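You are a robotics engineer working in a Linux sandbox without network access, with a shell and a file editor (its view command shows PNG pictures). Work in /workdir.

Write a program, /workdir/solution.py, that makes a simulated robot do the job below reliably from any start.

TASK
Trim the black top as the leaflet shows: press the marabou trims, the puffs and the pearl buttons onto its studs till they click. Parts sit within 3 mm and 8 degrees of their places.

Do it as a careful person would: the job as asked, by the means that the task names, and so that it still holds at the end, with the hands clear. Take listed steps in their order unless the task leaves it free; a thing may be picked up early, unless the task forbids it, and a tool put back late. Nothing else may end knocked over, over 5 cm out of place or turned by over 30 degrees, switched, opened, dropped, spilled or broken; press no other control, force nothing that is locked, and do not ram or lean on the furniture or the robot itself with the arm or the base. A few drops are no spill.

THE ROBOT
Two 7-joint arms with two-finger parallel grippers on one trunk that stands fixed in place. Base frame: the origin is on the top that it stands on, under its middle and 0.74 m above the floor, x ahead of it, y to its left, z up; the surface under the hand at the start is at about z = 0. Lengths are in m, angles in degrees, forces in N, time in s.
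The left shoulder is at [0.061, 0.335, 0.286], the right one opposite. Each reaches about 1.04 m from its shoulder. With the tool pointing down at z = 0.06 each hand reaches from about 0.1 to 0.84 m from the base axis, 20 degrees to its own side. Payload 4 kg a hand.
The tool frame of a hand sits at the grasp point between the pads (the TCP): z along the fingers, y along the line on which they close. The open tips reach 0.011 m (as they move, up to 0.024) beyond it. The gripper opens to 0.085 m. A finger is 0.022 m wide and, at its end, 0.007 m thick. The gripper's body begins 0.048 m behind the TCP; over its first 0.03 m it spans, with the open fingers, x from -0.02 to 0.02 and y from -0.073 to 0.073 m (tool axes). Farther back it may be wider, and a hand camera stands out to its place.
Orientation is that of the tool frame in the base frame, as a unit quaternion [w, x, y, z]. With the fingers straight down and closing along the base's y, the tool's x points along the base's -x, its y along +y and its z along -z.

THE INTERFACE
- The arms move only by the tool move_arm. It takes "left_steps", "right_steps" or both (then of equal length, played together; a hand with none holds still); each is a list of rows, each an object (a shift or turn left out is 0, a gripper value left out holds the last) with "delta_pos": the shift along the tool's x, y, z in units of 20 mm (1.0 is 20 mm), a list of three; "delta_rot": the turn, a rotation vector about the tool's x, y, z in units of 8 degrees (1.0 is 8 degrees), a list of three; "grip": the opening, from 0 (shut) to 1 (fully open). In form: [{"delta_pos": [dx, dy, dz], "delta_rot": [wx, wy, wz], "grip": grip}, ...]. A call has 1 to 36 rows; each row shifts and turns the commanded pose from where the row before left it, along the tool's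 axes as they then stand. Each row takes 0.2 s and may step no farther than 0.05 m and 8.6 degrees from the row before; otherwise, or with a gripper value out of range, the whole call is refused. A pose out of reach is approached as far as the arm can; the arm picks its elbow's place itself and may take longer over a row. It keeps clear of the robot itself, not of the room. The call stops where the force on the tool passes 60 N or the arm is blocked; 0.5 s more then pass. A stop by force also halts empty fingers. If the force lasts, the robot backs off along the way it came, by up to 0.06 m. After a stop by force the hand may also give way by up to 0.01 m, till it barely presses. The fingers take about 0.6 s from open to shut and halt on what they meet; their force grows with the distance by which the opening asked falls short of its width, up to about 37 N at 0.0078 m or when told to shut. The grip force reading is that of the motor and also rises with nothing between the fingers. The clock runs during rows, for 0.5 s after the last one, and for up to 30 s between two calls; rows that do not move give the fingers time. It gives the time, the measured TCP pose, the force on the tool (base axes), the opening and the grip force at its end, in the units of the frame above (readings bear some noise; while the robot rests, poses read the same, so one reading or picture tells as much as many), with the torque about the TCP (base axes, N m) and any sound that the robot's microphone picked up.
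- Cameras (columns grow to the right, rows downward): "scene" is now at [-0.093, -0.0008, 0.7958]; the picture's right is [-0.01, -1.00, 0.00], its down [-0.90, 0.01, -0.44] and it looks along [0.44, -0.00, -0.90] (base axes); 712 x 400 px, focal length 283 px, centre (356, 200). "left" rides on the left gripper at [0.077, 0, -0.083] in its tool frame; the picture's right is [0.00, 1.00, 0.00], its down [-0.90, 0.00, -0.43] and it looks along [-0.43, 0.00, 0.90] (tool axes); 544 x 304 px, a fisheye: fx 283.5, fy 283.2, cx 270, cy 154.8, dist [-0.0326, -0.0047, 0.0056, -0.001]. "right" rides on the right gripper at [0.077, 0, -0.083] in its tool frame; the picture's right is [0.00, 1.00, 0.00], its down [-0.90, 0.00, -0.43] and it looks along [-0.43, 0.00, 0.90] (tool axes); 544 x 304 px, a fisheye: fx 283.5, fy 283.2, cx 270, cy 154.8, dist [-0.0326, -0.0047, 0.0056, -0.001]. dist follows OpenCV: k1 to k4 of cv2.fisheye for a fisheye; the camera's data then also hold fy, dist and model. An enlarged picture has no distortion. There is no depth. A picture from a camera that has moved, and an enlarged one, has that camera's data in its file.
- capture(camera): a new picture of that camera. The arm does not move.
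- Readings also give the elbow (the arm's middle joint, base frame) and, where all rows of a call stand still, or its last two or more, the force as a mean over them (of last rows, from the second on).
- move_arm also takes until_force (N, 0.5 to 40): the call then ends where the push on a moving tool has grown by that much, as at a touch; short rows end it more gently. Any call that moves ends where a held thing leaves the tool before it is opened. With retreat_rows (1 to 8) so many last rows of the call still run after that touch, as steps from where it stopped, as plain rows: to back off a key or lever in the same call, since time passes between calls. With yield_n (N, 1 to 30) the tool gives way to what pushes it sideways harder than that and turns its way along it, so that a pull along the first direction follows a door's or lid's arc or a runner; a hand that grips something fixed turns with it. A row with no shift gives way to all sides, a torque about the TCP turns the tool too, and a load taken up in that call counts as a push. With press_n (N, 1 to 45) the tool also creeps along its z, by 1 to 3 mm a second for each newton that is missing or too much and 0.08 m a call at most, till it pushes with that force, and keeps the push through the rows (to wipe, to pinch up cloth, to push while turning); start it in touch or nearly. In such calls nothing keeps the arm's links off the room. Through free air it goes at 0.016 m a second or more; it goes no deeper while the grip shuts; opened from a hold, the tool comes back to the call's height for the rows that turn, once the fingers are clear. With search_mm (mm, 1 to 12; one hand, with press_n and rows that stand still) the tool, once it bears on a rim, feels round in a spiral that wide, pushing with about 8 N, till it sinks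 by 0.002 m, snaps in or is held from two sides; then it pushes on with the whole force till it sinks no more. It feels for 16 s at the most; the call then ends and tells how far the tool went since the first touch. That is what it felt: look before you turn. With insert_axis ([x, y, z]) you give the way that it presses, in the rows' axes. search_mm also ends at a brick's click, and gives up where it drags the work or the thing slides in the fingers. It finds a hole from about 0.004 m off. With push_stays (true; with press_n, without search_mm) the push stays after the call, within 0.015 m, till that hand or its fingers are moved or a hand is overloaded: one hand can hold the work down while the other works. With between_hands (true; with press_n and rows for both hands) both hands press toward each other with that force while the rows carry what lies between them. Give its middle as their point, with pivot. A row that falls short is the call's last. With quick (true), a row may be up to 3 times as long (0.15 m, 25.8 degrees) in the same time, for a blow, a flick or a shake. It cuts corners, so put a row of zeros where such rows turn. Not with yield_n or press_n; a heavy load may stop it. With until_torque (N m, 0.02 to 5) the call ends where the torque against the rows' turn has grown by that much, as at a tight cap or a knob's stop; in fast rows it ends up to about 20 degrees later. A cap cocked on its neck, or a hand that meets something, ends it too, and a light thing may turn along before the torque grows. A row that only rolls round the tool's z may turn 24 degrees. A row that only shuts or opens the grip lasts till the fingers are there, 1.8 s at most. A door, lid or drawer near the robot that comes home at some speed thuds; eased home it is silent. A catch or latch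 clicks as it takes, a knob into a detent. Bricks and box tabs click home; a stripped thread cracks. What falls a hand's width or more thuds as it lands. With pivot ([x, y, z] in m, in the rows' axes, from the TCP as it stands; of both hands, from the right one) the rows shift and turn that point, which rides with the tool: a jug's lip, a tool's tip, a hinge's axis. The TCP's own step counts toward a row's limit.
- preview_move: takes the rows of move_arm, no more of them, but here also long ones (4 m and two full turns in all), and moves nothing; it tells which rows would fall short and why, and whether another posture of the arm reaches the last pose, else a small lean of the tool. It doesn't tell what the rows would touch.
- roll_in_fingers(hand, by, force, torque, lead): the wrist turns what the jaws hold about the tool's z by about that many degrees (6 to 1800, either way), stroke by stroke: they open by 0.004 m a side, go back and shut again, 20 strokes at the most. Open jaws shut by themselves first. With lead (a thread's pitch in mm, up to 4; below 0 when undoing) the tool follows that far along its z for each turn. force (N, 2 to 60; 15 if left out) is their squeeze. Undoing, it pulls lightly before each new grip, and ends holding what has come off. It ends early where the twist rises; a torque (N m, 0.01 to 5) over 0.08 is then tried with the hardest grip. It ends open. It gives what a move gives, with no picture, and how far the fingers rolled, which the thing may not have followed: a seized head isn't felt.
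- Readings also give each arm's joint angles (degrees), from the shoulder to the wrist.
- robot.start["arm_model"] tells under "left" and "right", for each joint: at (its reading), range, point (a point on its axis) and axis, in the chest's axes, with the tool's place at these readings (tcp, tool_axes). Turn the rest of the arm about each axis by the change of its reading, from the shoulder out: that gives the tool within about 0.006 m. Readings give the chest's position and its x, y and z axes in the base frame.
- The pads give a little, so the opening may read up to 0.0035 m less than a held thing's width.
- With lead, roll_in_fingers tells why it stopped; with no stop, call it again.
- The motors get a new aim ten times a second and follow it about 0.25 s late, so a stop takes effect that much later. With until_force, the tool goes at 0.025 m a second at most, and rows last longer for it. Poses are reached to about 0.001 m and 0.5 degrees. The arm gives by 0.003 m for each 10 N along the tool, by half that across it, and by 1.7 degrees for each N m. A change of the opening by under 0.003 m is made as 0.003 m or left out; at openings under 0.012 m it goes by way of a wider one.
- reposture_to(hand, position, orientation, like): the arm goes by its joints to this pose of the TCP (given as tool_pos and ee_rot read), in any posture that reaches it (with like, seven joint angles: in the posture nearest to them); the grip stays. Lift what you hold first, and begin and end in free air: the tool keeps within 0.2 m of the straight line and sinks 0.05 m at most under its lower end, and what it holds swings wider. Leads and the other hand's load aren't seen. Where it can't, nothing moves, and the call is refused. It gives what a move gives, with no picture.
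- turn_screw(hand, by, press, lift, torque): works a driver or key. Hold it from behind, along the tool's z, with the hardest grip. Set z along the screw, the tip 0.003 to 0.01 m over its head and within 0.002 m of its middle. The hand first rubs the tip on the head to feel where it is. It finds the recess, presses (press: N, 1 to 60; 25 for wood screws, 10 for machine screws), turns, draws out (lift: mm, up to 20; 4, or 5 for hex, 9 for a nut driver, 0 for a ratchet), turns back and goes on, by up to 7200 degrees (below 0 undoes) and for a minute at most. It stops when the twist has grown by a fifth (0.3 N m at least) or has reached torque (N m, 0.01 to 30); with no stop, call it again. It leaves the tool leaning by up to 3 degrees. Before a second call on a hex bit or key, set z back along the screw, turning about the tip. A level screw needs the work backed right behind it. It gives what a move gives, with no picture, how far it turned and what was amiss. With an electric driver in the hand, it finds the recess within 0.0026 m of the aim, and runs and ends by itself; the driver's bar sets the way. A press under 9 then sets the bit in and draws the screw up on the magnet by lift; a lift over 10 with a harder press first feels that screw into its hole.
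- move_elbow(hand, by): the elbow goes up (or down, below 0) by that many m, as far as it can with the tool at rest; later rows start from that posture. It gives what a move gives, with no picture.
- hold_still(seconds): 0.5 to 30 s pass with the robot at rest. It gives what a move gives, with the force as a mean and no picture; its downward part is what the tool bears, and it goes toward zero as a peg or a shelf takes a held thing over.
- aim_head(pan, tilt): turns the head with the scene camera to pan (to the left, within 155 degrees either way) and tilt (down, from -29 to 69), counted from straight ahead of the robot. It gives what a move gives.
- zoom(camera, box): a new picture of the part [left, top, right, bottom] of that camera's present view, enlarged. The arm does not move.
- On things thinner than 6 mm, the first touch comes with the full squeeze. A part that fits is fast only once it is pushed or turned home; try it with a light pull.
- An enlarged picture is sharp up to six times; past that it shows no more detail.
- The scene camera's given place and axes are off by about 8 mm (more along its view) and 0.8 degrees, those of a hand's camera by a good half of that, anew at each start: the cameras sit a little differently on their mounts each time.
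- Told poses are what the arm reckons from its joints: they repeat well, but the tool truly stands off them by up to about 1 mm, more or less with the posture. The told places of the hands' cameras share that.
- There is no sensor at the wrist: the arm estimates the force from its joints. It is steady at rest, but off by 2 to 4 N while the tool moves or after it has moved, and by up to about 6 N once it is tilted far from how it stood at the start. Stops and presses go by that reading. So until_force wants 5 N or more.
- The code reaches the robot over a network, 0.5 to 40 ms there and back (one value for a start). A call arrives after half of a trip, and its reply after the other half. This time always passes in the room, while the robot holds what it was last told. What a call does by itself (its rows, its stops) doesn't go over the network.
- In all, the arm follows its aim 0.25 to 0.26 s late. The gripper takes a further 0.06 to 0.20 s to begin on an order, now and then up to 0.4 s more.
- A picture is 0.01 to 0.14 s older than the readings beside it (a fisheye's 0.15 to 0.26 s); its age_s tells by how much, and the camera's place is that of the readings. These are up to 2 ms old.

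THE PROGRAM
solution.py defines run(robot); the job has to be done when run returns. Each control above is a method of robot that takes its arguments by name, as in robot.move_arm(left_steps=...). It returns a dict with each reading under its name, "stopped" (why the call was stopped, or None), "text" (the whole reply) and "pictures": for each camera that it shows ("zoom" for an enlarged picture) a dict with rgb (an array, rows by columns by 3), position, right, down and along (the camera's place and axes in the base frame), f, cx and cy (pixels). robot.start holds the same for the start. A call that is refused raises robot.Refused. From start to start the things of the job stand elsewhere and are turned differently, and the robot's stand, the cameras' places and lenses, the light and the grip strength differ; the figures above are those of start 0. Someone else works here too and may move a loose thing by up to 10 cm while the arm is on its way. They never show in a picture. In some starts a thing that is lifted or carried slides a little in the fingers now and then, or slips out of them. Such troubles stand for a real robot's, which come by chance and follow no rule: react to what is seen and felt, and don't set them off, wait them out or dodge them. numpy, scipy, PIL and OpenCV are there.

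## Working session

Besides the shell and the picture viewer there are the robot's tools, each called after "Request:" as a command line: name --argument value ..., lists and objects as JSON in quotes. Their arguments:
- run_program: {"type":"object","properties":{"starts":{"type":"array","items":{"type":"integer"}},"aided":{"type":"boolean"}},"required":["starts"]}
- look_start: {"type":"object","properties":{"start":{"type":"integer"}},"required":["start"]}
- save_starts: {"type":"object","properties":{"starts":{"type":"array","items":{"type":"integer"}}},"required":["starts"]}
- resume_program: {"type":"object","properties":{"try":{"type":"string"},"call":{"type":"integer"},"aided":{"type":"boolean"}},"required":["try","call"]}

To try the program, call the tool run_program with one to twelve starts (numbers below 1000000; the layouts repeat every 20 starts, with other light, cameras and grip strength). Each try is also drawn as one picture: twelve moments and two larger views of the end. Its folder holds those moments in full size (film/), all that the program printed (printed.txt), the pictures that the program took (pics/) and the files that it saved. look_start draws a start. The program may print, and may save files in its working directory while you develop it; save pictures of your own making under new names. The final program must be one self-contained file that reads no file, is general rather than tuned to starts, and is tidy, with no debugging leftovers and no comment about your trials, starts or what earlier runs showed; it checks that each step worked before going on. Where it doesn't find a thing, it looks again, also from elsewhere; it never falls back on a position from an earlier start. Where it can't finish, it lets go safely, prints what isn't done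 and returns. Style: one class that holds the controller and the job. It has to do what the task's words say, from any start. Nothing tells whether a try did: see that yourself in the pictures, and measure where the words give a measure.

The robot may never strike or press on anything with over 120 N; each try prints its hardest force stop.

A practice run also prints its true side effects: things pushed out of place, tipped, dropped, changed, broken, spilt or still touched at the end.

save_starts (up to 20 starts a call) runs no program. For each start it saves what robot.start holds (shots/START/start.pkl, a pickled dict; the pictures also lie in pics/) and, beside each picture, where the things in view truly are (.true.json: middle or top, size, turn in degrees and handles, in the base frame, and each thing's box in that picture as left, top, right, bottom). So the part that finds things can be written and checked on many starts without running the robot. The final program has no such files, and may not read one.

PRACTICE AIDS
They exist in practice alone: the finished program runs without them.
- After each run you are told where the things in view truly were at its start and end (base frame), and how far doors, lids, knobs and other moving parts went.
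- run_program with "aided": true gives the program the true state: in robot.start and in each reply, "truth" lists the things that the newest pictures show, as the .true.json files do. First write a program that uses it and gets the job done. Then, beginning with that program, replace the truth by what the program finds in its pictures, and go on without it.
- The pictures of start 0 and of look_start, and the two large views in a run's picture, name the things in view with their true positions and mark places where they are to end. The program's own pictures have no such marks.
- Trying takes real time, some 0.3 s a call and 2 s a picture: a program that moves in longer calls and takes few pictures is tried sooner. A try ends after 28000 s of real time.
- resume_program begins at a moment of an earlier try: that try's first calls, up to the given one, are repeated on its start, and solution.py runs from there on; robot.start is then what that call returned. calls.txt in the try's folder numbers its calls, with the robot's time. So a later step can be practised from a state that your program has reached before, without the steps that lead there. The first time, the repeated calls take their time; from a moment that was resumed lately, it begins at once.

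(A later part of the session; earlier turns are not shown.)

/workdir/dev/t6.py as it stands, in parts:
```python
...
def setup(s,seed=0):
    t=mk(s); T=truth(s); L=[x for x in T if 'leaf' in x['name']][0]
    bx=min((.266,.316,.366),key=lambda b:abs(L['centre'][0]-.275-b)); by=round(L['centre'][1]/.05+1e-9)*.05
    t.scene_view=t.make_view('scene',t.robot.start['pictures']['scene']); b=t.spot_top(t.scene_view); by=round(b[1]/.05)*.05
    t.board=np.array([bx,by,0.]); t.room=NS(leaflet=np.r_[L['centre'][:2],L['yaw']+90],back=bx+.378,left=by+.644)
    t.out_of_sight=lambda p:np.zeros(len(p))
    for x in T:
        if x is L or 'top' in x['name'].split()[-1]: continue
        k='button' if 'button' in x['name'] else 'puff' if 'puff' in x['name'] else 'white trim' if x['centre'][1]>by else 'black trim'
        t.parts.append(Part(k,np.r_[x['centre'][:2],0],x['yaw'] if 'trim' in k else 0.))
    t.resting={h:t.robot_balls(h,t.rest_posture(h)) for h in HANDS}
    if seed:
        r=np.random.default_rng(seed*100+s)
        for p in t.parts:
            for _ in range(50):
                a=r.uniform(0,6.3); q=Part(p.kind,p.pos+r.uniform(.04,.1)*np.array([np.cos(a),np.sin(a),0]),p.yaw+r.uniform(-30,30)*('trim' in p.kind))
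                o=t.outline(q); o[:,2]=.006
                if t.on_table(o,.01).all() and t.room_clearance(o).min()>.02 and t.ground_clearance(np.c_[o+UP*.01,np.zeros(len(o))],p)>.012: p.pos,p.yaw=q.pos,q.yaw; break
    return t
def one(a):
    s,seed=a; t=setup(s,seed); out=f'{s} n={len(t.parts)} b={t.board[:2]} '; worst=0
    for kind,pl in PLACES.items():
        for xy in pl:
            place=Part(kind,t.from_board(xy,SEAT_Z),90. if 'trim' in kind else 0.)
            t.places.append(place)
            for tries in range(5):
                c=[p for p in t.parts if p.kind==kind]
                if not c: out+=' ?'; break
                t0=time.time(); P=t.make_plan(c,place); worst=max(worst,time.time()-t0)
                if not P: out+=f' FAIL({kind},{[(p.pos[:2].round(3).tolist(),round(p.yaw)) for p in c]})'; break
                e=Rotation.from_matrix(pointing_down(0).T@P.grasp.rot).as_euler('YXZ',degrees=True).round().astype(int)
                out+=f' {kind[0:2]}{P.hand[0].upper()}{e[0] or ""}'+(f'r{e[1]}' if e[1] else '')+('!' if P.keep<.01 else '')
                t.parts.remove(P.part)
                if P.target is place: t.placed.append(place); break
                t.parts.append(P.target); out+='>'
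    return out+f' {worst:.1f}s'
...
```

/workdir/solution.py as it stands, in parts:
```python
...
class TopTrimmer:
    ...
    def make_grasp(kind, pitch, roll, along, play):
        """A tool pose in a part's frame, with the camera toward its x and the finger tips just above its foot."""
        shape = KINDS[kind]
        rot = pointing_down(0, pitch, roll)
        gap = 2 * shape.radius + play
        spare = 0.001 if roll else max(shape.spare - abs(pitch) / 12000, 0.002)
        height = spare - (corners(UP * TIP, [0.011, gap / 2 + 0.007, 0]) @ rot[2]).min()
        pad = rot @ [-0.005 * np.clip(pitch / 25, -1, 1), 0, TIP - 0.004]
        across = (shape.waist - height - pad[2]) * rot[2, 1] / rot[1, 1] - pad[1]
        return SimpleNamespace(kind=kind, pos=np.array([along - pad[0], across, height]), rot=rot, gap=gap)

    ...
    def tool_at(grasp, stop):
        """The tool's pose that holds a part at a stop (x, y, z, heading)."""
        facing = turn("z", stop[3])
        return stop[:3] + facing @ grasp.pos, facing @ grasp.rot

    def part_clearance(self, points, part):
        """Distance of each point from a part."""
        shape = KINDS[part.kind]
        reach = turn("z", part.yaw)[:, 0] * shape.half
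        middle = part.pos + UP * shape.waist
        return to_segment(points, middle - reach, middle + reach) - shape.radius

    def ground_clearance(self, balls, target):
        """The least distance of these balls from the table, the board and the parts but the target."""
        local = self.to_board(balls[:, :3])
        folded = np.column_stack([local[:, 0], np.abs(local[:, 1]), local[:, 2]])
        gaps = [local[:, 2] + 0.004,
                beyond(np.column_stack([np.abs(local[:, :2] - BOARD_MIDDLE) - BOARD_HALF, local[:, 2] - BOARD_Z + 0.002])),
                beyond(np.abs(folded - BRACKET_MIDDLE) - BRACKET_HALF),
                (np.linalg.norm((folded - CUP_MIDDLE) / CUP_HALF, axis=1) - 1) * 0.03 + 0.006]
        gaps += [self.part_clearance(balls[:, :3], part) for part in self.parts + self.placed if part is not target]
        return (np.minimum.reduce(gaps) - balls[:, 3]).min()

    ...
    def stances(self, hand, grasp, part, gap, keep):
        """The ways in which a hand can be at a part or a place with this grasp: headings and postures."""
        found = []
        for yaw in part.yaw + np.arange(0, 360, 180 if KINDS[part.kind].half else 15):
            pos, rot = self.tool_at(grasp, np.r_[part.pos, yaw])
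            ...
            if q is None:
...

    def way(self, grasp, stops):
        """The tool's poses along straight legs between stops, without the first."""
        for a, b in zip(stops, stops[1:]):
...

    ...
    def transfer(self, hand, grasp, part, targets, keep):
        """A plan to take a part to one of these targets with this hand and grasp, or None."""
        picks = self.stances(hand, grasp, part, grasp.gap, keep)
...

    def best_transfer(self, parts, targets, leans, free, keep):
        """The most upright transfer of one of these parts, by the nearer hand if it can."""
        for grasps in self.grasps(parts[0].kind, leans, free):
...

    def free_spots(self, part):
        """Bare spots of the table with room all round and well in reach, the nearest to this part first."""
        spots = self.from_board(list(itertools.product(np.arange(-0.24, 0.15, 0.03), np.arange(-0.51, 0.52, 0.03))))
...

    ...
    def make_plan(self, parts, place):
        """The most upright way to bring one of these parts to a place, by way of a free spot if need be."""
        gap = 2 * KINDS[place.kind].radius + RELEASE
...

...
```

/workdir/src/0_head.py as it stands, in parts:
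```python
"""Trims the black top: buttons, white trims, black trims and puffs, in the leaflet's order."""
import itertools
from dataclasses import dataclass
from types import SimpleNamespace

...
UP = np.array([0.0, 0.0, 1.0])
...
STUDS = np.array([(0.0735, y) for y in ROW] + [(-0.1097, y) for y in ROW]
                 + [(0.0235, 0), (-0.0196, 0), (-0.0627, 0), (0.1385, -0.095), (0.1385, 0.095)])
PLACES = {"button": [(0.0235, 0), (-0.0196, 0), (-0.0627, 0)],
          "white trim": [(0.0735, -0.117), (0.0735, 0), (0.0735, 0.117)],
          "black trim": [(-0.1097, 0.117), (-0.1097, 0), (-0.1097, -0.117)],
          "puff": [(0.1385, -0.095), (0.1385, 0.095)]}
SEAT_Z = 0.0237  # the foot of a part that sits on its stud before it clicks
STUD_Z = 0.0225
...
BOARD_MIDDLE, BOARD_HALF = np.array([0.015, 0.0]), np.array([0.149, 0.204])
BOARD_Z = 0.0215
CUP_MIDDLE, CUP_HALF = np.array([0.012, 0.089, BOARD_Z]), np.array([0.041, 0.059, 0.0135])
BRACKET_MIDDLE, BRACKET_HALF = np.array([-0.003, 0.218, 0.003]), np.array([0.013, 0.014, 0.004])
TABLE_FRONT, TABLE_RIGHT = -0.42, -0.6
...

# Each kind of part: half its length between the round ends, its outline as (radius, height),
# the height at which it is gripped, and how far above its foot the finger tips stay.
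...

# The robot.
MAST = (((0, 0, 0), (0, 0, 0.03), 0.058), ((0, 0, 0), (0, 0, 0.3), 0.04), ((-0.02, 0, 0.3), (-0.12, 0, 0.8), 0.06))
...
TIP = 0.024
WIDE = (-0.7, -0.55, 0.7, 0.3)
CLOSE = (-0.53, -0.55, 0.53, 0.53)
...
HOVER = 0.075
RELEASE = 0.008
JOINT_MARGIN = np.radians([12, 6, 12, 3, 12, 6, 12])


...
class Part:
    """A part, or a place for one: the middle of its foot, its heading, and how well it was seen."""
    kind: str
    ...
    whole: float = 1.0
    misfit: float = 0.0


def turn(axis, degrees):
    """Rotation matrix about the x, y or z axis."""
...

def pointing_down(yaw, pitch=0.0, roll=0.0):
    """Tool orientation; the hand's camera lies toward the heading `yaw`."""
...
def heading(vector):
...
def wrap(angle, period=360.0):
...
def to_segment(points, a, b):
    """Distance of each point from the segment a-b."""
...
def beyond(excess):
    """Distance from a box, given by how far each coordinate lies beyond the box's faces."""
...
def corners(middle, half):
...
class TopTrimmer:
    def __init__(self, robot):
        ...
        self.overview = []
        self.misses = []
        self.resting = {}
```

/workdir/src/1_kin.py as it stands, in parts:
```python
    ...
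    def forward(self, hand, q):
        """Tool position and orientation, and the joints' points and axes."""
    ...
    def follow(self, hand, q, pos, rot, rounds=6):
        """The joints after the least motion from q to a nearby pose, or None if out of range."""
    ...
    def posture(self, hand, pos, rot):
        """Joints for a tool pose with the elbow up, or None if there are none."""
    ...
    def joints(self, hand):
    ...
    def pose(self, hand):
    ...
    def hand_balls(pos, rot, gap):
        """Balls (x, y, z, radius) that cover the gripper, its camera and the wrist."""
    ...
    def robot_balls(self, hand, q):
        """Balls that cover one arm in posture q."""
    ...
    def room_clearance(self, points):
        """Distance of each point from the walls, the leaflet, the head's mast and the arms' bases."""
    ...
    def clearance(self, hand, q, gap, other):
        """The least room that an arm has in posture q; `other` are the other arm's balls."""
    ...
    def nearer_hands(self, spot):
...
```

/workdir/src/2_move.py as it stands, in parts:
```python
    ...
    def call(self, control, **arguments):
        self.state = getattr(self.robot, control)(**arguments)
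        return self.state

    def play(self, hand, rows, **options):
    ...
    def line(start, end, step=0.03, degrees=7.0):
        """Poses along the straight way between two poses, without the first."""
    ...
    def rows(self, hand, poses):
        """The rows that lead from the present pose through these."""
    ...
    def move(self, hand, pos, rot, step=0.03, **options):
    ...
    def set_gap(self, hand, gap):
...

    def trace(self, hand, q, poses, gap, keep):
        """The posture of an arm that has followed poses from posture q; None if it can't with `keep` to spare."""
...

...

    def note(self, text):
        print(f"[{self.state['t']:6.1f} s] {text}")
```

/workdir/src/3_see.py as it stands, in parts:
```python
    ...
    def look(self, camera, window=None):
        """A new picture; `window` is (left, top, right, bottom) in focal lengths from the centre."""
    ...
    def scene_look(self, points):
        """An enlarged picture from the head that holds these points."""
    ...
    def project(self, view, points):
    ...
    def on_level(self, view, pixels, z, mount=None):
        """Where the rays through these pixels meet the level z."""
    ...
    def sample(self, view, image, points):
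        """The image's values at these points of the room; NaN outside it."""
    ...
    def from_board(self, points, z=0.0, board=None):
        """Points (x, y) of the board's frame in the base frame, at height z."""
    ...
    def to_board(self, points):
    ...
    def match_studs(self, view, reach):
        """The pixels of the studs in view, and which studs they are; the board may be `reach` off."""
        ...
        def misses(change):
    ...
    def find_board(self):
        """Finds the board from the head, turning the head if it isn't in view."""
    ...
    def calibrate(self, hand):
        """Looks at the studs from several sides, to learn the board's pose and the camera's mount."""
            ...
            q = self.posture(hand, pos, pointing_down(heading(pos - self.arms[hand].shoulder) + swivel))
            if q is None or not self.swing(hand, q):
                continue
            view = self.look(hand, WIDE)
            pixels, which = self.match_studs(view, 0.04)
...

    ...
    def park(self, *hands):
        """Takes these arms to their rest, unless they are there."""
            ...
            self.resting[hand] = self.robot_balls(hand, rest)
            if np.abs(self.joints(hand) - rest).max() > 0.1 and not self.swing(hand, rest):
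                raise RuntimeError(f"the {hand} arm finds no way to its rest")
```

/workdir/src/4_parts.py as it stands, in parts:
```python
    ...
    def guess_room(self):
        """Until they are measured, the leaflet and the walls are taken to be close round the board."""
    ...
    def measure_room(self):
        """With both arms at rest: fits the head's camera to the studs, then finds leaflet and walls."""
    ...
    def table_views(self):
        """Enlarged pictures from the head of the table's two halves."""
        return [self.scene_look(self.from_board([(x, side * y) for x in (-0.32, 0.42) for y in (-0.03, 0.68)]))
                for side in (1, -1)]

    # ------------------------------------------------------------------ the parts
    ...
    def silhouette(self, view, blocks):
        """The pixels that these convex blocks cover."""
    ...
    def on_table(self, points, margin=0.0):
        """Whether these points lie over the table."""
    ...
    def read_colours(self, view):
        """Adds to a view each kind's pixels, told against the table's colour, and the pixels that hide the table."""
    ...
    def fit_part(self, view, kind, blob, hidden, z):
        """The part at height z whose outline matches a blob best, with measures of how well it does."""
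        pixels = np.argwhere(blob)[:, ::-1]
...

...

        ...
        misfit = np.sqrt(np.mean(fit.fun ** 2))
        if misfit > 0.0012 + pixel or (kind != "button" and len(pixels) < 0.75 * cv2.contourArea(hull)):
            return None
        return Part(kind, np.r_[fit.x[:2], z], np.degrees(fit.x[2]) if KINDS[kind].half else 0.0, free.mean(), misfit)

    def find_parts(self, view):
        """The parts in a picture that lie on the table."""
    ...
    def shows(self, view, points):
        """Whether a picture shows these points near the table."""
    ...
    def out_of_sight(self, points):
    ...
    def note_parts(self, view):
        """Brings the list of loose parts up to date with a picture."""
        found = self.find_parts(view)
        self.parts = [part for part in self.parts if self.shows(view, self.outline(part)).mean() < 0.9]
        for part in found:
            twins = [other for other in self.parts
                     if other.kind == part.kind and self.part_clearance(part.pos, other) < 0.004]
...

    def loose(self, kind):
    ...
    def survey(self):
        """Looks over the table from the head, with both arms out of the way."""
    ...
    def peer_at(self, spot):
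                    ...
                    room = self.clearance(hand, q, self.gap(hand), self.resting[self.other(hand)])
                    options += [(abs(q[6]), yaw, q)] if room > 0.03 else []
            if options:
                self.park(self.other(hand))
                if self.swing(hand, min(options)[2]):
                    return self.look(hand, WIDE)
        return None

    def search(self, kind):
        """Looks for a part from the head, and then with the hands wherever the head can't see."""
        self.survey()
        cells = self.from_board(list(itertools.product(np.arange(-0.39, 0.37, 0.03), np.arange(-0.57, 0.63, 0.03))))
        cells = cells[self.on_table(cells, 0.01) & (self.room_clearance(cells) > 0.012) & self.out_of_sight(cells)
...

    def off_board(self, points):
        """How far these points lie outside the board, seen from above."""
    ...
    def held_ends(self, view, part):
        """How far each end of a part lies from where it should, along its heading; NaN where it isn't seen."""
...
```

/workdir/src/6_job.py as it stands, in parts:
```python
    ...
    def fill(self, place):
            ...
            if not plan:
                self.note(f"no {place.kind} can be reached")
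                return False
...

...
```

```bash
cd /workdir; cp -r src dev/src_v1; python3 - <<'E'
import re
def sub(f,a,b):
    s=open(f).read(); assert s.count(a)==1,(f,a,s.count(a)); open(f,'w').write(s.replace(a,b))
h='src/0_head.py'
sub(h,'import itertools\nfrom dataclasses import dataclass','import itertools\nimport re\nfrom dataclasses import dataclass, replace')
s=open(h).read(); a=s.index('# Each kind of part'); b=s.index('# The robot.')
s=s[:a]+'''# Each kind of part: half its length between the round ends, its outline as (radius, height), the height of its
# waist, how far above its foot the finger tips stay, where its sockets lie along it, the height at which it is
# carried, and the hand's leans before and after turning it when it has toppled.
TRIM = SimpleNamespace(
    half=0.045, radius=0.011, outline=((0.009, 0.001), (0.011, 0.006), (0.011, 0.011), (0.008, 0.016), (0.003, 0.019)),
    waist=0.008, spare=0.0035, sockets=(-0.038, 0.038), carry=0.048, leans=(20, 35))
BUTTON = SimpleNamespace(
    half=0.0, radius=0.01, outline=((0.01, 0.0), (0.01, 0.0095), (0.004, 0.013)),
    waist=0.005, spare=0.002, sockets=(0.0,), carry=0.046, leans=(36, 38))
PUFF = SimpleNamespace(
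    half=0.0, radius=0.017,
    outline=((0.011, 0.001), (0.016, 0.007), (0.017, 0.013), (0.015, 0.02), (0.01, 0.026), (0.004, 0.028)),
    waist=0.012, spare=0.005, sockets=(0.0,), carry=0.057, leans=(38, 38))
KINDS = {"button": BUTTON, "white trim": TRIM, "black trim": TRIM, "puff": PUFF}

'''+s[b:]; open(h,'w').write(s)
sub(h,'''    """A part, or a place for one: the middle of its foot, its heading, and how well it was seen."""''','''    """A part, or a place for one: the middle of its foot, its heading, how much of it was seen, and its tilt.

    The tilt (None if unknown) is about the part's length, or toward the heading for a round part.
    """''')
sub(h,'    misfit: float = 0.0\n','    tilt: float = 0.0\n')
sub(h,'''        self.misses = []
''','''        self.before = []
        self.misses = []
        self.dropped = set()
        self.astray = False
        self.fast = False
''')
m='src/2_move.py'
sub(m,'''        self.state = getattr(self.robot, control)(**arguments)
        return self.state
''','''        """Runs a control, and listens for a stud that snaps shut or pops open."""
        self.state = getattr(self.robot, control)(**arguments)
        heard = " ".join(line for line in self.state["text"].splitlines() if line.startswith("heard"))
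        for sound in re.findall("snap|click|pop", heard):
            self.fast = sound != "pop"
        return self.state
''')
s=open(m).read(); a=s.index('    def trace('); b=s.index('    def note(')
s=s[:a]+'''    def trace(self, hand, q, poses, gap, keep, load=None):
        """The posture of an arm that has followed poses from posture q; None if it can't with `keep` to spare.

        `load` are points of a held part in the tool's frame; with one, more room is kept away from the way's ends.
        """
        for pos, rot in poses:
            extra = 0.0
            if load is not None:
                extra = 0.2 * min(np.linalg.norm((pos - end[0])[:2]) for end in (poses[0], poses[-1]))
                if self.room_clearance(load @ rot.T + pos).min() < min(extra - 0.002, KEEP):
                    return None
            q = self.follow(hand, q, pos, rot)
            if q is None or self.clearance(hand, q, gap, self.resting[self.other(hand)]) < min(keep + extra, KEEP):
                return None
        return q

    def swing_clearance(self, hand, start, end, other):
        """The least clearance on the way from one posture to another, joint by joint."""
        count = int(np.abs(end - start).max() / 0.06) + 2
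        least = np.inf
        for q in np.linspace(start, end, count)[1:]:
            lowest = self.hand_balls(*self.forward(hand, q)[:2], self.gap(hand))[:, 2].min()
            least = min(least, self.clearance(hand, q, self.gap(hand), other), lowest - 0.03)
            if least < 0:
                break
        return least

    def swing_routes(self, hand, start, goal):
        """Series of postures that may lead from one to another: straight, through high ones, through scattered ones."""
        yield [goal]
        highs = [self.posture(hand, self.arms[hand].shoulder + [radius, 0, -0.05], pointing_down(0))
                 for radius in (0.36, 0.28)]
        middle = (start[0] + goal[0]) / 2
        for high, bearings in itertools.product(highs, (
                (middle, middle), (start[0], goal[0]), (start[0], start[0]), (goal[0], goal[0]), (0.0, 0.0))):
            yield [np.r_[bearing, high[1:6], q[6]] for bearing, q in zip(bearings, (start, goal))] + [goal]
        limits, chance = self.arms[hand].limits, np.random.default_rng(0)
        for _ in range(300):
            shares = chance.random((2, 7))
            vias = [np.r_[q[0], highs[0][1:6], q[6]] * share + q * (1 - share) for q, share in zip((start, goal), shares)]
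            vias = np.clip(vias + chance.normal(0, 0.2, (2, 7)), limits[:, 0] + JOINT_MARGIN, limits[:, 1] - JOINT_MARGIN)
            yield [*vias, goal]

    def swing(self, hand, goal):
        """Takes an empty hand to a posture by its joints."""
        start, other = self.joints(hand), self.robot_balls(self.other(hand), self.joints(self.other(hand)))
        wanted = min([0.025] + [0.8 * self.clearance(hand, q, self.gap(hand), other) for q in (start, goal)])
        for route in self.swing_routes(hand, start, goal):
            if all(self.swing_clearance(hand, a, b, other) >= wanted for a, b in zip([start] + route, route)):
                for q in route:
                    self.reposture(hand, q)
                return
        raise RuntimeError(f"the {hand} arm finds no way")

    def reposture(self, hand, q):
        """Goes to a posture, in halves if the whole way is refused."""
        pos, rot, _, _ = self.forward(hand, q)
        x, y, z, w = Rotation.from_matrix(rot).as_quat()
        try:
            self.call("reposture_to", hand=hand, position=pos.tolist(), orientation=[w, x, y, z],
                      like=np.degrees(q).tolist())
        except self.robot.Refused as refusal:
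            if np.abs(q - self.joints(hand)).max() < 0.6:
                raise RuntimeError(f"the {hand} arm can't take a posture: {refusal}") from None
            self.reposture(hand, (q + self.joints(hand)) / 2)
            self.reposture(hand, q)
        if self.state["stopped"]:
            raise RuntimeError(f"the {hand} arm was stopped on its way")

'''+s[b:]; open(m,'w').write(s)
sub(h,'RELEASE = 0.008\n','RELEASE = 0.008\nKEEP = 0.02\n')
e='src/3_see.py'
sub(e,'''            if q is None or not self.swing(hand, q):
                continue
''','''            if q is None or not self.attempt(self.swing, hand, q):
                continue
''')
sub(e,'''            if np.abs(self.joints(hand) - rest).max() > 0.1 and not self.swing(hand, rest):
                raise RuntimeError(f"the {hand} arm finds no way to its rest")
''','''            if np.abs(self.joints(hand) - rest).max() > 0.03:
                self.swing(hand, rest)
''')
open(m,'a').write('''
    def attempt(self, step, *arguments):
        """Does a step; returns whether it went through, and tells why if it didn't."""
        try:
            step(*arguments)
        except (RuntimeError, self.robot.Refused) as mishap:
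            self.note(mishap)
            return False
        return True
''')
p='src/4_parts.py'
sub(p,'''        """Enlarged pictures from the head of the table's two halves."""
        return [self.scene_look(self.from_board([(x, side * y) for x in (-0.32, 0.42) for y in (-0.03, 0.68)]))
                for side in (1, -1)]
''','''        """Enlarged pictures from the head of the table's two halves, and of the board."""
        areas = [[(x, side * y) for x in (-0.32, 0.42) for y in (-0.03, 0.68)] for side in (1, -1)]
        return [self.scene_look(self.from_board(area)) for area in areas + [corners(BOARD_MIDDLE, BOARD_HALF + 0.04)]]
''')
sub(p,'''        if misfit > 0.0012 + pixel or (kind != "button" and len(pixels) < 0.75 * cv2.contourArea(hull)):
            return None
        return Part(kind, np.r_[fit.x[:2], z], np.degrees(fit.x[2]) if KINDS[kind].half else 0.0, free.mean(), misfit)
''','''        allowed = pixel + (0.003 if kind in self.dropped else 0.0012)
        if misfit > allowed or (kind != "button" and len(pixels) < 0.75 * cv2.contourArea(hull)):
            return None
        return Part(kind, np.r_[fit.x[:2], z], np.degrees(fit.x[2]) if KINDS[kind].half else 0.0, free.mean())
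''')
sub(p,'''"""The part at height z whose outline matches a blob best, with measures of how well it does."""''','''"""The part at height z whose outline matches a blob, or None."""''')
sub(p,'''        found = self.find_parts(view)
        self.parts = [part for part in self.parts if self.shows(view, self.outline(part)).mean() < 0.9]
        for part in found:
''','''        standing = [part for part in self.parts if part.tilt == 0]
        self.parts = [part for part in self.parts if self.shows(view, self.outline(part)).mean() < 0.9]
        for part in self.find_parts(view):
            if part.kind in self.dropped and not any(
                    other.kind == part.kind and np.linalg.norm(other.pos - part.pos) < 0.008 for other in standing):
                part.tilt = None
''')
sub(p,'''                    options += [(abs(q[6]), yaw, q)] if room > 0.03 else []
            if options:
                self.park(self.other(hand))
                if self.swing(hand, min(options)[2]):
''','''                    options += [(abs(q[0]) + abs(q[6]), yaw, q)] if room > 0.03 and abs(q[0]) < 2.0 else []
            if options:
                self.park(self.other(hand))
                if self.attempt(self.swing, hand, min(options)[2]):
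''')
sub(p,'''        """Looks for a part from the head, and then with the hands wherever the head can't see."""
        self.survey()
''','''        """Looks for a part with the hands, wherever the head can't see."""
''')
E
cat > src/5_plan.py <<'E'

    # ------------------------------------------------------------------ planning

    def make_grasp(self, kind, pitch, roll, along, play):
        """A tool pose in a part's frame, with the camera toward its x and the finger tips just above its foot."""
        shape = KINDS[kind]
        rot = pointing_down(0, pitch, roll)
        gap = 2 * shape.radius + play
        spare = 0.0 if roll else max(shape.spare - abs(pitch) / 12000, 0.002)
        height = spare - (corners(UP * TIP, [0.011, gap / 2 + 0.007, 0]) @ rot[2]).min()
        pad = rot @ [-0.005 * np.clip(pitch / 25, -1, 1), 0, TIP - 0.004]
        across = (shape.waist - height - pad[2]) * rot[2, 1] / rot[1, 1] - pad[1]
        pos = np.array([along - pad[0], across, height])
        load = (self.outline(Part(kind, np.zeros(3)))[::3] - pos) @ rot
        return SimpleNamespace(kind=kind, pos=pos, rot=rot, gap=gap, roll=roll, load=load)

    def grasps(self, kind, leans, rolls=None):
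        """Groups of grasps with these pitches, the most upright first; with `rolls` they may be off centre, too."""
        trim = KINDS[kind].half > 0
        offsets = (0,) if rolls is None else (0, 0.025, -0.025, 0.042, -0.042) if trim else (0, 0.005, -0.005)
        for lean, roll in sorted(itertools.product(leans, rolls if rolls and trim else (0,)),
                                 key=lambda pair: pair[0] + 3 * pair[1]):
            for play in (0.016, 0.008)[roll > 0:] if lean + roll <= 55 else ():
                yield [self.make_grasp(kind, pitch, side, along, play)
                       for along, pitch, side in itertools.product(offsets, {lean, -lean}, {roll, -roll})]

    @staticmethod
    def tool_at(grasp, stop):
        """The tool's pose that holds a part at a stop (x, y, z, heading)."""
        facing = turn("z", stop[3])
        return stop[:3] + facing @ grasp.pos, facing @ grasp.rot

    def tamping_poses(self, grasp, stop):
        """The poses in which the shut finger tips rest on a part at a stop, over each of its sockets."""
        shape, facing = KINDS[grasp.kind], turn("z", stop[3])
        tip = grasp.rot @ [np.clip(-grasp.rot[2, 0] / 5, -0.0095, 0.0095), 0, TIP]
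        return [(stop[:3] + facing @ ([0.95 * along, 0, shape.outline[-1][1]] - tip), facing @ grasp.rot)
                for along in shape.sockets]

    def part_clearance(self, points, part):
        """Distance of each point from a part."""
        shape = KINDS[part.kind]
        reach = turn("z", part.yaw)[:, 0] * shape.half
        middle = part.pos + UP * shape.waist
        return to_segment(points, middle - reach, middle + reach) - shape.radius

    def ground_gaps(self, points, target=None):
        """Distance of each point from the table, the board and the parts but the target."""
        local = self.to_board(points)
        folded = np.column_stack([local[:, 0], np.abs(local[:, 1]), local[:, 2]])
        board = np.column_stack([np.abs(local[:, :2] - BOARD_MIDDLE) - BOARD_HALF, local[:, 2] - BOARD_Z + 0.002])
        gaps = [local[:, 2] + 0.004, beyond(board), beyond(np.abs(folded - BRACKET_MIDDLE) - BRACKET_HALF),
                beyond(np.column_stack([(np.linalg.norm((folded - CUP_MIDDLE) / CUP_HALF, axis=1) - 1) * CUP_HALF[2]
                                        + 0.004]))]
        gaps += [self.part_clearance(points, part) for part in self.parts + self.placed if part is not target]
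        return np.minimum.reduce(gaps)

    def fingers_fit(self, pose, gap, target):
        """Whether the hand in this pose keeps off the table, the board and the parts but the target."""
        balls = self.hand_balls(*pose, gap)
        return (self.ground_gaps(balls[:, :3], target) - balls[:, 3]).min() > 0.0015

    def stances(self, hand, grasp, part, gap, keep):
        """The ways in which a hand can be at a part or a place with this grasp: headings and postures."""
        found = []
        for yaw in part.yaw + np.arange(0, 360, 180 if KINDS[part.kind].half or 0 < (part.tilt or 0) < 180 else 15):
            stop = np.r_[part.pos, yaw]
            pos, rot = self.tool_at(grasp, stop)
            failed = any(hand == miss[0] and np.linalg.norm(pos - miss[1]) < 0.006 and np.trace(rot.T @ miss[2]) > 2.98
                         for miss in self.misses)
            q = self.posture(hand, pos, rot) if not failed and self.fingers_fit((pos, rot), gap, part) else None
            if q is None:
                continue
            room = self.clearance(hand, q, gap, self.resting[self.other(hand)])
            above = [(pos + UP * 0.04, rot)] + (self.tamping_poses(grasp, stop) if part in self.places else [])
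            back = [(pos - share * HOVER * rot[:, 2], rot) for share in (0.5, 1)]
            hover = self.trace(hand, q, back, gap, keep) if room >= keep else None
            if hover is not None and self.trace(hand, q, above, gap, keep) is not None:
                wound = -np.degrees(q[0] + q[6])
                found.append(SimpleNamespace(yaw=wound + wrap(yaw - wound), q=q, hover=hover,
                                             cost=abs(q[6]) / 3 + 20 * max(0.05 - room, 0)))
        return found

    def way(self, grasp, stops):
        """The tool's poses along straight legs between stops, without the first."""
        poses = []
        for a, b in zip(stops, stops[1:]):
            count = int(np.ceil(max(np.linalg.norm((b - a)[:3]) / 0.02, abs((b - a)[3]) / 6)))
            poses += [self.tool_at(grasp, stop) for stop in np.linspace(a, b, count + 1)[1:]]
        return poses

    def route(self, hand, q, grasp, start, end, keep):
        """The stops by which a held part gets from one stop up and over to above another, or None."""
        height = max(KINDS[grasp.kind].carry, start[2] + 0.035)
        first, last = np.r_[start[:2], height], np.r_[end[:2], height]
        ring = first + 0.05 * np.array([turn("z", angle)[:, 0] for angle in range(0, 360, 20)])
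        clear = ring[self.room_clearance(ring).argmax()] if self.room_clearance(first[None])[0] < 0.09 else first
        detours = [self.from_board(spot, height) for spot in itertools.product(
            (-0.2, -0.08, 0.05), (-0.42, -0.28, -0.14, 0, 0.14, 0.28, 0.42))]
        detours.sort(key=lambda spot: np.linalg.norm(spot - first) + np.linalg.norm(spot - last))
        for middle, out, shares in itertools.product(
                [(first + last) / 2] + detours[:8], [clear, first][:1 + (clear is not first)], ((0.5, 0.5), (0, 1))):
            stops = [start] + [np.r_[spot, start[3] + share * (end[3] - start[3])]
                               for spot, share in zip((first, out, middle, middle, last), (0, 0, *shares, 1))]
            if self.trace(hand, q, self.way(grasp, stops), 2 * KINDS[grasp.kind].radius, keep, grasp.load) is not None:
                return stops
        return None

    def transfer(self, hand, grasp, part, targets, keep):
        """A plan to take a part to one of these targets with this hand and grasp, or None."""
        picks = self.stances(hand, grasp, part, grasp.gap, keep)
        for target in targets if picks else ():
            puts = self.stances(hand, grasp, target, 2 * KINDS[part.kind].radius + RELEASE, keep)
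            pairs = sorted(itertools.product(picks, puts),
                           key=lambda pair: pair[0].cost + pair[1].cost + abs(pair[0].yaw - pair[1].yaw) / 120)
            for pick, put in pairs[:2]:
                if self.route(hand, pick.q, grasp, np.r_[part.pos, pick.yaw], np.r_[target.pos, put.yaw], keep):
                    return SimpleNamespace(hand=hand, grasp=grasp, part=part, target=target, pick=pick, put=put, keep=keep)
        return None

    def best_transfer(self, parts, targets, keep, leans, rolls=None):
        """The most upright transfer of one of these parts, by the nearer hand if it can."""
        for grasps in self.grasps(parts[0].kind, leans, rolls):
            for rank, grasp, part in itertools.product((0, 1), grasps, parts):
                plan = self.transfer(self.nearer_hands(part.pos)[rank], grasp, part, targets, keep)
                if plan:
                    return plan
        return None

    def free_spots(self, part):
        """Bare spots of the table with room all round and well in reach, the nearest to this part first."""
        spots = self.from_board(list(itertools.product(np.arange(-0.24, 0.15, 0.04), np.arange(-0.52, 0.53, 0.04))))
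        room = [self.room_clearance(spots) - 0.05, self.off_board(spots)]
        room += [self.part_clearance(spots, other) for other in self.parts if other is not part]
        reach = np.min([np.linalg.norm((spots - arm.shoulder)[:, :2], axis=1) for arm in self.arms.values()], axis=0)
        spots = spots[(np.minimum.reduce(room) > KINDS[part.kind].half + 0.04) & self.on_table(spots, 0.09)
                      & (reach > 0.28) & (reach < 0.65)]
        return spots[np.argsort(np.linalg.norm(spots - part.pos, axis=1) + 0.3 * self.out_of_sight(spots))]

    def fetch_plan(self, parts, useful):
        """A plan to put one of these parts on a free spot where it is `useful`, or None."""
        options = []
        for part in parts:
            swivels = (0, 45, -45, 90) if KINDS[part.kind].half or part.tilt else (0,)
            targets = (replace(part, pos=spot, yaw=part.yaw + swivel) for spot in self.free_spots(part) for swivel in swivels)
            others, self.parts = self.parts, [other for other in self.parts if other is not part]
            options.append((part, list(itertools.islice(filter(useful, targets), 24))[::3]))
            self.parts = others
        for (keep, rolls), (part, targets) in itertools.product(
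                ((KEEP, (0, 14, 20)), (0.008, (0, 14, 20, 26)), (0.005, (26, 32))), options):
            plan = self.best_transfer([part], targets, keep, (0, 10, 17, 25, 35, 45), rolls) if targets else None
            if plan:
                return plan
        return None

    def make_plan(self, parts, place):
        """The most upright way to bring one of these parts to a place, by way of a free spot if need be."""
        gap = 2 * KINDS[place.kind].radius + RELEASE
        for keep in (KEEP, 0.008):
            leans = [lean for lean in (0, 10, 17, 25) if any(
                self.stances(hand, grasp, place, gap, keep)
                for hand in HANDS for grasp in next(self.grasps(place.kind, [lean])))]
            leans = leans[:2 if place.kind == "button" else 3]
            plan = leans and (self.best_transfer(parts, [place], keep, leans) or self.fetch_plan(
                parts, lambda part: self.best_transfer([part], [place], keep, leans)))
            if plan:
                return plan
        raise RuntimeError(f"no {place.kind} can be reached")

    def turning(self, part, pose, lean):
        """The tool's poses that lift a toppled part a little and swing it toward upright, from one lean to another."""
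        shape = KINDS[part.kind]
        hinge = turn("z", part.yaw)[:, 0 if shape.half else 1]
        middle = part.pos + UP * (shape.radius - 0.002)
        swings = Rotation.from_rotvec(np.linspace(0, -lean, 14)[:, None] * hinge, degrees=True).as_matrix()
        return [(middle + UP * 0.012 + swing @ (pose[0] - middle), swing @ pose[1]) for swing in swings]

    def turn_plan(self, part):
        """A plan to grip a toppled part with a leaning hand that ends leaning the other way, or None."""
        shape = KINDS[part.kind]
        swing = min(sum(shape.leans), part.tilt)
        lean = swing * shape.leans[0] / sum(shape.leans)
        for hand, sign in itertools.product(self.nearer_hands(part.pos), (1, -1)):
            grasp = self.make_grasp(part.kind, *((0, sign * lean, 0, 0.008) if shape.half else (sign * lean, 0, 0, 0.014)))
            for pick in sorted(self.stances(hand, grasp, part, grasp.gap, KEEP), key=lambda stance: stance.cost):
                for yaw in (pick.yaw, pick.yaw + 180) if part.tilt == 180 else (part.yaw,):
                    poses = self.turning(replace(part, yaw=yaw), self.tool_at(grasp, np.r_[part.pos, pick.yaw]), swing)
                    pos, rot = poses[-1]
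                    if (-rot[2, 2] > np.cos(np.radians(swing - lean + 2))
                            and self.fingers_fit((pos - UP * 0.004, rot), grasp.gap, part)
                            and self.trace(hand, pick.q, poses + [(pos - HOVER * rot[:, 2], rot)], grasp.gap, KEEP) is not None):
                        return SimpleNamespace(hand=hand, grasp=grasp, part=part, pick=pick, yaw=yaw, swing=swing)
        return None
E
python3 - <<'E'
f='/workdir/src/5_plan.py'; s=open(f).read()
a='''                beyond(np.column_stack([(np.linalg.norm((folded - CUP_MIDDLE) / CUP_HALF, axis=1) - 1) * CUP_HALF[2]
                                        + 0.004]))]'''
b='''                (np.linalg.norm((folded - CUP_MIDDLE) / CUP_HALF, axis=1) - 1) * 0.03 + 0.006]'''
assert a in s; open(f,'w').write(s.replace(a,b))
E
cat > src/6_hand.py <<'E'

    # ------------------------------------------------------------------ handling

    def held_part(self, hand, grasp):
        """Where the part in a hand is, by the tool's pose."""
        pos, rot = self.pose(hand)
        facing = rot @ grasp.rot.T
        return Part(grasp.kind, pos - facing @ grasp.pos, heading(facing[:, 0]))

    def holds(self, hand):
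        return self.gap(hand) > 0.008

    def withdraw(self, hand, distance=HOVER):
        """Draws a hand back along its fingers."""
        pos, rot = self.pose(hand)
        self.move(hand, pos - distance * rot[:, 2], rot)

    def let_go(self, hand, kind):
        self.set_gap(hand, 2 * KINDS[kind].radius + RELEASE)
        self.withdraw(hand)

    def lose(self, kind, how):
        """Notes that a part lies nobody knows where or which way up, and ends the step."""
        self.dropped.add(kind)
        self.astray = True
        raise RuntimeError(f"the {kind} {how}")

    def sight(self, plan):
        """Where the plan's part lies, seen from just above it, as a stop. One that has gone astray may be taken unseen."""
        kind, expected = plan.part.kind, plan.part
        self.note_parts(self.look(plan.hand, CLOSE))
        for part in self.loose(kind):
            swivel = wrap(part.yaw - plan.pick.yaw, 180) if KINDS[kind].half else 0.0
            if part is not expected and np.linalg.norm(part.pos - expected.pos) < 0.012 and abs(swivel) < 12:
                return part, np.r_[part.pos, plan.pick.yaw + swivel]
        if not self.astray:
            raise RuntimeError(f"the {kind} isn't seen where it lay")
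        return expected, np.r_[expected.pos, plan.pick.yaw]

    def grip(self, hand, grasp, part, stop):
        """Goes down round a part and shuts the fingers; returns what went wrong, or None."""
        pos, rot = self.tool_at(grasp, stop)
        self.move(hand, pos - 0.035 * rot[:, 2], rot)
        if self.move(hand, pos + UP * 0.003 * bool(grasp.roll), rot, 0.004, until_force=7):
            if (self.pose(hand)[0] - pos)[2] > 0.004:
                return "the fingers met something on their way round"
        if part.tilt == 0 and not (np.abs(self.held_ends(self.look(hand, CLOSE), self.held_part(hand, grasp))) < 0.004).any():
            return "the fingers aren't round"
        if grasp.roll:
            # The lower finger rises as it shuts, unless it bears on the table.
            self.move(hand, pos - UP * 0.003, rot, 0.001, until_force=5)
            self.move(hand, self.pose(hand)[0] - UP * 0.002, rot)
        self.set_gap(hand, 0)
        if not self.holds(hand) or self.gap(hand) > 2 * KINDS[part.kind].radius + 0.004:
            return "the fingers didn't get"
        return None

    def pick(self, plan):
        """Grips the plan's part; returns the stop at which it is held."""
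        hand, grasp, kind = plan.hand, plan.grasp, plan.part.kind
        self.misses.append((hand, *self.tool_at(grasp, np.r_[plan.part.pos, plan.pick.yaw])))
        self.park(self.other(hand))
        self.set_gap(hand, grasp.gap)
        self.swing(hand, plan.pick.hover)
        part, stop = self.sight(plan)
        if not self.fingers_fit(self.tool_at(grasp, stop), grasp.gap + 0.0, part):
            raise RuntimeError(f"there is no room for the fingers beside the {kind}")
        trouble = self.grip(hand, grasp, part, stop)
        if trouble:
            self.set_gap(hand, grasp.gap)
            self.withdraw(hand)
            self.note_parts(self.look(hand, WIDE))
            raise RuntimeError(f"{trouble} the {kind}")
        self.misses.pop()
        self.parts = [other for other in self.parts if other is not part]
        held = self.held_part(hand, grasp)
        return np.r_[held.pos[:2], stop[2], stop[3] + wrap(held.yaw - stop[3])]

    def check_hold(self, hand, grasp):
        """Ends the step, with the hand clear, if the part has slipped out of it."""
        if not self.holds(hand):
            self.withdraw(hand, 0.05)
            self.lose(grasp.kind, "has slipped out of the fingers")

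    def carry(self, hand, grasp, poses):
        """Carries the held part through these poses, or sets it down where the arm is stopped."""
        if self.play(hand, self.rows(hand, poses)):
            self.call("hold_still", seconds=0.5)
            if self.holds(hand):
                self.set_down(hand, grasp, 0.06)
                self.lose(grasp.kind, "was set down where the arm was stopped")
        self.check_hold(hand, grasp)

    def set_down(self, hand, grasp, depth):
        """Lowers the held part till it stands, by `depth` at the most, and lets go of it."""
        pos, rot = self.pose(hand)
        for _ in range(2):
            if not self.move(hand, pos - UP * depth, rot, 0.002, until_force=5) or self.pushes(hand):
                break
        self.check_hold(hand, grasp)
        self.let_go(hand, grasp.kind)

    def pushes(self, hand):
        return self.state[hand + "_wrist_force"][2] > 2

    def stud_offset(self, view, place):
        """How far the studs near a place lie from where they are expected, as this picture has it."""
        pixels, which = self.match_studs(view, 0.005)
        expected = self.from_board(STUDS[which], STUD_Z)
        weights = 1 / (0.06 ** 2 + np.sum((expected - place.pos) ** 2, axis=1))
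        return weights @ (self.on_level(view, pixels, STUD_Z) - expected) / (weights.sum() + 40)

    def press(self, hand, force, **options):
        """Presses straight down, giving way sideways unless told otherwise."""
        options = options or {"yield_n": 3}
        self.play(hand, [{}] * 6, press_n=force, insert_axis=(self.pose(hand)[1].T @ -UP).tolist(), **options)

    def push_home(self, hand, pos):
        """Presses ever harder till it clicks, as long as the tool stays near a position; then eases off."""
        for force in (25, 35, 45, None):
            off = self.pose(hand)[0] - pos
            if self.fast or np.linalg.norm(off[:2]) > 0.006 or off[2] < -0.003:
                break
            if force:
                self.press(hand, force)
            else:
                self.move(hand, self.pose(hand)[0] - UP * 0.002, self.pose(hand)[1])
        self.press(hand, 5)

    def seat(self, hand, grasp, stop):
        """Feels the held part onto its studs and presses it; returns whether it sits on them, fast or not."""
        pos, rot = self.tool_at(grasp, stop)
        self.fast = False
        self.carry(hand, grasp, [(np.r_[pos[:2], self.pose(hand)[0][2]], rot)])
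        self.move(hand, pos + UP * 0.009, rot, 0.004, until_force=7)
        if self.holds(hand):
            self.move(hand, pos - UP * 0.005, rot, 0.001, until_force=5)
            self.call("hold_still", seconds=0.5)
        if self.holds(hand) and (self.pose(hand)[0] - pos)[2] < 0.009:
            self.press(hand, 15)
            if not self.fast and self.holds(hand) and (self.pose(hand)[0] - pos)[2] > 0.0013:
                self.press(hand, 15, search_mm=4)
            if self.holds(hand):
                self.push_home(hand, pos)
        return self.fast or not self.holds(hand) or (self.pose(hand)[0] - pos)[2] < -0.002

    def tamp(self, hand, grasp, stop):
        """Presses a part that sits on its studs with the shut finger tips, over each socket."""
        poses = self.tamping_poses(grasp, stop)
        here, rot = self.pose(hand)
        level = max(here[2], poses[0][0][2] + 0.008)
        self.move(hand, np.r_[here[:2], level], rot)
        self.set_gap(hand, 0)
        for pos, rot in poses:
            self.move(hand, np.r_[pos[:2], level], rot)
            self.move(hand, pos - UP * 0.004, rot, 0.001, until_force=5)
            if abs((self.pose(hand)[0] - pos)[2]) > 0.003:
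                self.fast = False
                break
            self.press(hand, 20)
            if len(poses) > 1:
                self.press(hand, 35)
            self.push_home(hand, pos)
            self.move(hand, np.r_[self.pose(hand)[0][:2], level], rot)

    def fasten(self, hand, grasp, place, stop, offset):
        """Fastens the part that is held above a place, `offset` along it from the grasp; returns whether it let go."""
        stop = np.r_[place.pos + self.stud_offset(self.look(hand, WIDE), place), stop[3]]
        if not self.seat(hand, grasp, stop - np.r_[turn("z", stop[3])[:, 0] * offset, 0]):
            return False
        if self.holds(hand):
            self.set_gap(hand, 2 * KINDS[grasp.kind].radius + RELEASE)
        if not self.fast or len(KINDS[grasp.kind].sockets) > 1:
            self.tamp(hand, grasp, stop)
        self.withdraw(hand)
        if not self.fast:
            self.lose(grasp.kind, "hasn't clicked")
        self.placed.append(place)
        return True

    def carry_out(self, plan):
        """Takes a part to the plan's target: onto its studs, or to a spot of the table."""
        hand, grasp, target = plan.hand, plan.grasp, plan.target
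        start, end = self.pick(plan), np.r_[target.pos, plan.put.yaw]
        ends = self.held_ends(self.look(hand, CLOSE), self.held_part(hand, grasp)) if target in self.places else [0.0]
        stops = self.route(hand, self.joints(hand), grasp, start, end, 0.6 * plan.keep)
        if not stops or not np.isfinite(ends).any():
            self.misses.append((hand, *self.pose(hand)))
            self.let_go(hand, grasp.kind)
            self.parts.append(plan.part)
            raise RuntimeError(f"the {grasp.kind} can't be carried in this grip")
        self.carry(hand, grasp, self.way(grasp, stops))
        if target in self.places:
            if self.fasten(hand, grasp, target, end, np.nanmean(ends)):
                return
            self.note(f"the {grasp.kind} won't go on, and goes back for a new grip")
            self.carry(hand, grasp, self.way(grasp, [np.r_[self.held_part(hand, grasp).pos, end[3]]] + stops[:0:-1]))
            self.dropped.add(grasp.kind)
            target = replace(plan.part, tilt=None)
        self.set_down(hand, grasp, stops[-1][2] + 0.001)
        self.parts.append(replace(target, tilt=0.0 if target.tilt == 0 else None))
        self.astray = False

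    def turn_over(self, plan):
        """Grips a toppled part, swings it toward upright and sets it down again."""
        hand, grasp = plan.hand, plan.grasp
        stop = self.pick(plan)
        part = Part(grasp.kind, stop[:3], plan.yaw + stop[3] - plan.pick.yaw, tilt=None)
        self.carry(hand, grasp, self.turning(part, self.pose(hand), plan.swing))
        self.set_down(hand, grasp, 0.02)
        self.parts.append(part)
E
cat > src/8_job.py <<'E'

    # ------------------------------------------------------------------ the job

    def get_bearings(self):
        """Measures the board, the cameras, the leaflet and the walls."""
        self.find_board()
        self.guess_room()
        self.park(*HANDS)
        boards = []
        for hand in HANDS:
            self.calibrate(hand)
            boards.append(self.board)
            self.park(hand)
        self.board = np.mean(boards, axis=0)
        self.guess_room()
        self.measure_room()
        self.places = [Part(kind, self.from_board(spot, SEAT_Z), self.board[2] + 90)
                       for kind, spots in PLACES.items() for spot in spots]

    def advance(self, place):
        """Does the next thing that is needed to get a part onto a place."""
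        kind = place.kind
        if self.astray or not self.loose(kind):
            self.survey()
            stray = self.find_stray(kind)
            self.astray = stray is not None
            if stray:
                return self.rescue(stray)
        if not self.loose(kind):
            self.search(kind)
        standing = [part for part in self.loose(kind) if part.tilt == 0]
        if standing:
            return self.carry_out(self.make_plan(standing, place))
        if not self.loose(kind):
            raise RuntimeError(f"no loose {kind} can be found")
        return self.stand_up(self.loose(kind)[0])

    def fill(self, place):
        """Works at a place till a part has clicked onto it, or too much has gone wrong."""
        self.survey()
        self.before, self.misses, mishaps = self.overview, [], 0
        for _ in range(30):
            mishaps += not self.attempt(self.advance, place)
            if place in self.placed or mishaps > 10:
                break

    def work(self):
        if self.attempt(self.get_bearings):
            for place in self.places:
                self.attempt(self.fill, place)
            self.attempt(self.park, *HANDS)
        missing = [kind for kind, spots in PLACES.items() for _ in spots]
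        for place in self.placed:
            missing.remove(place.kind)
        print(f"Not done: {', '.join(missing)}." if missing else "All parts have clicked onto their studs.")
E
rm src/6_job.py
cat > src/7_stray.py <<'E'

    # ------------------------------------------------------------------ parts that have slipped

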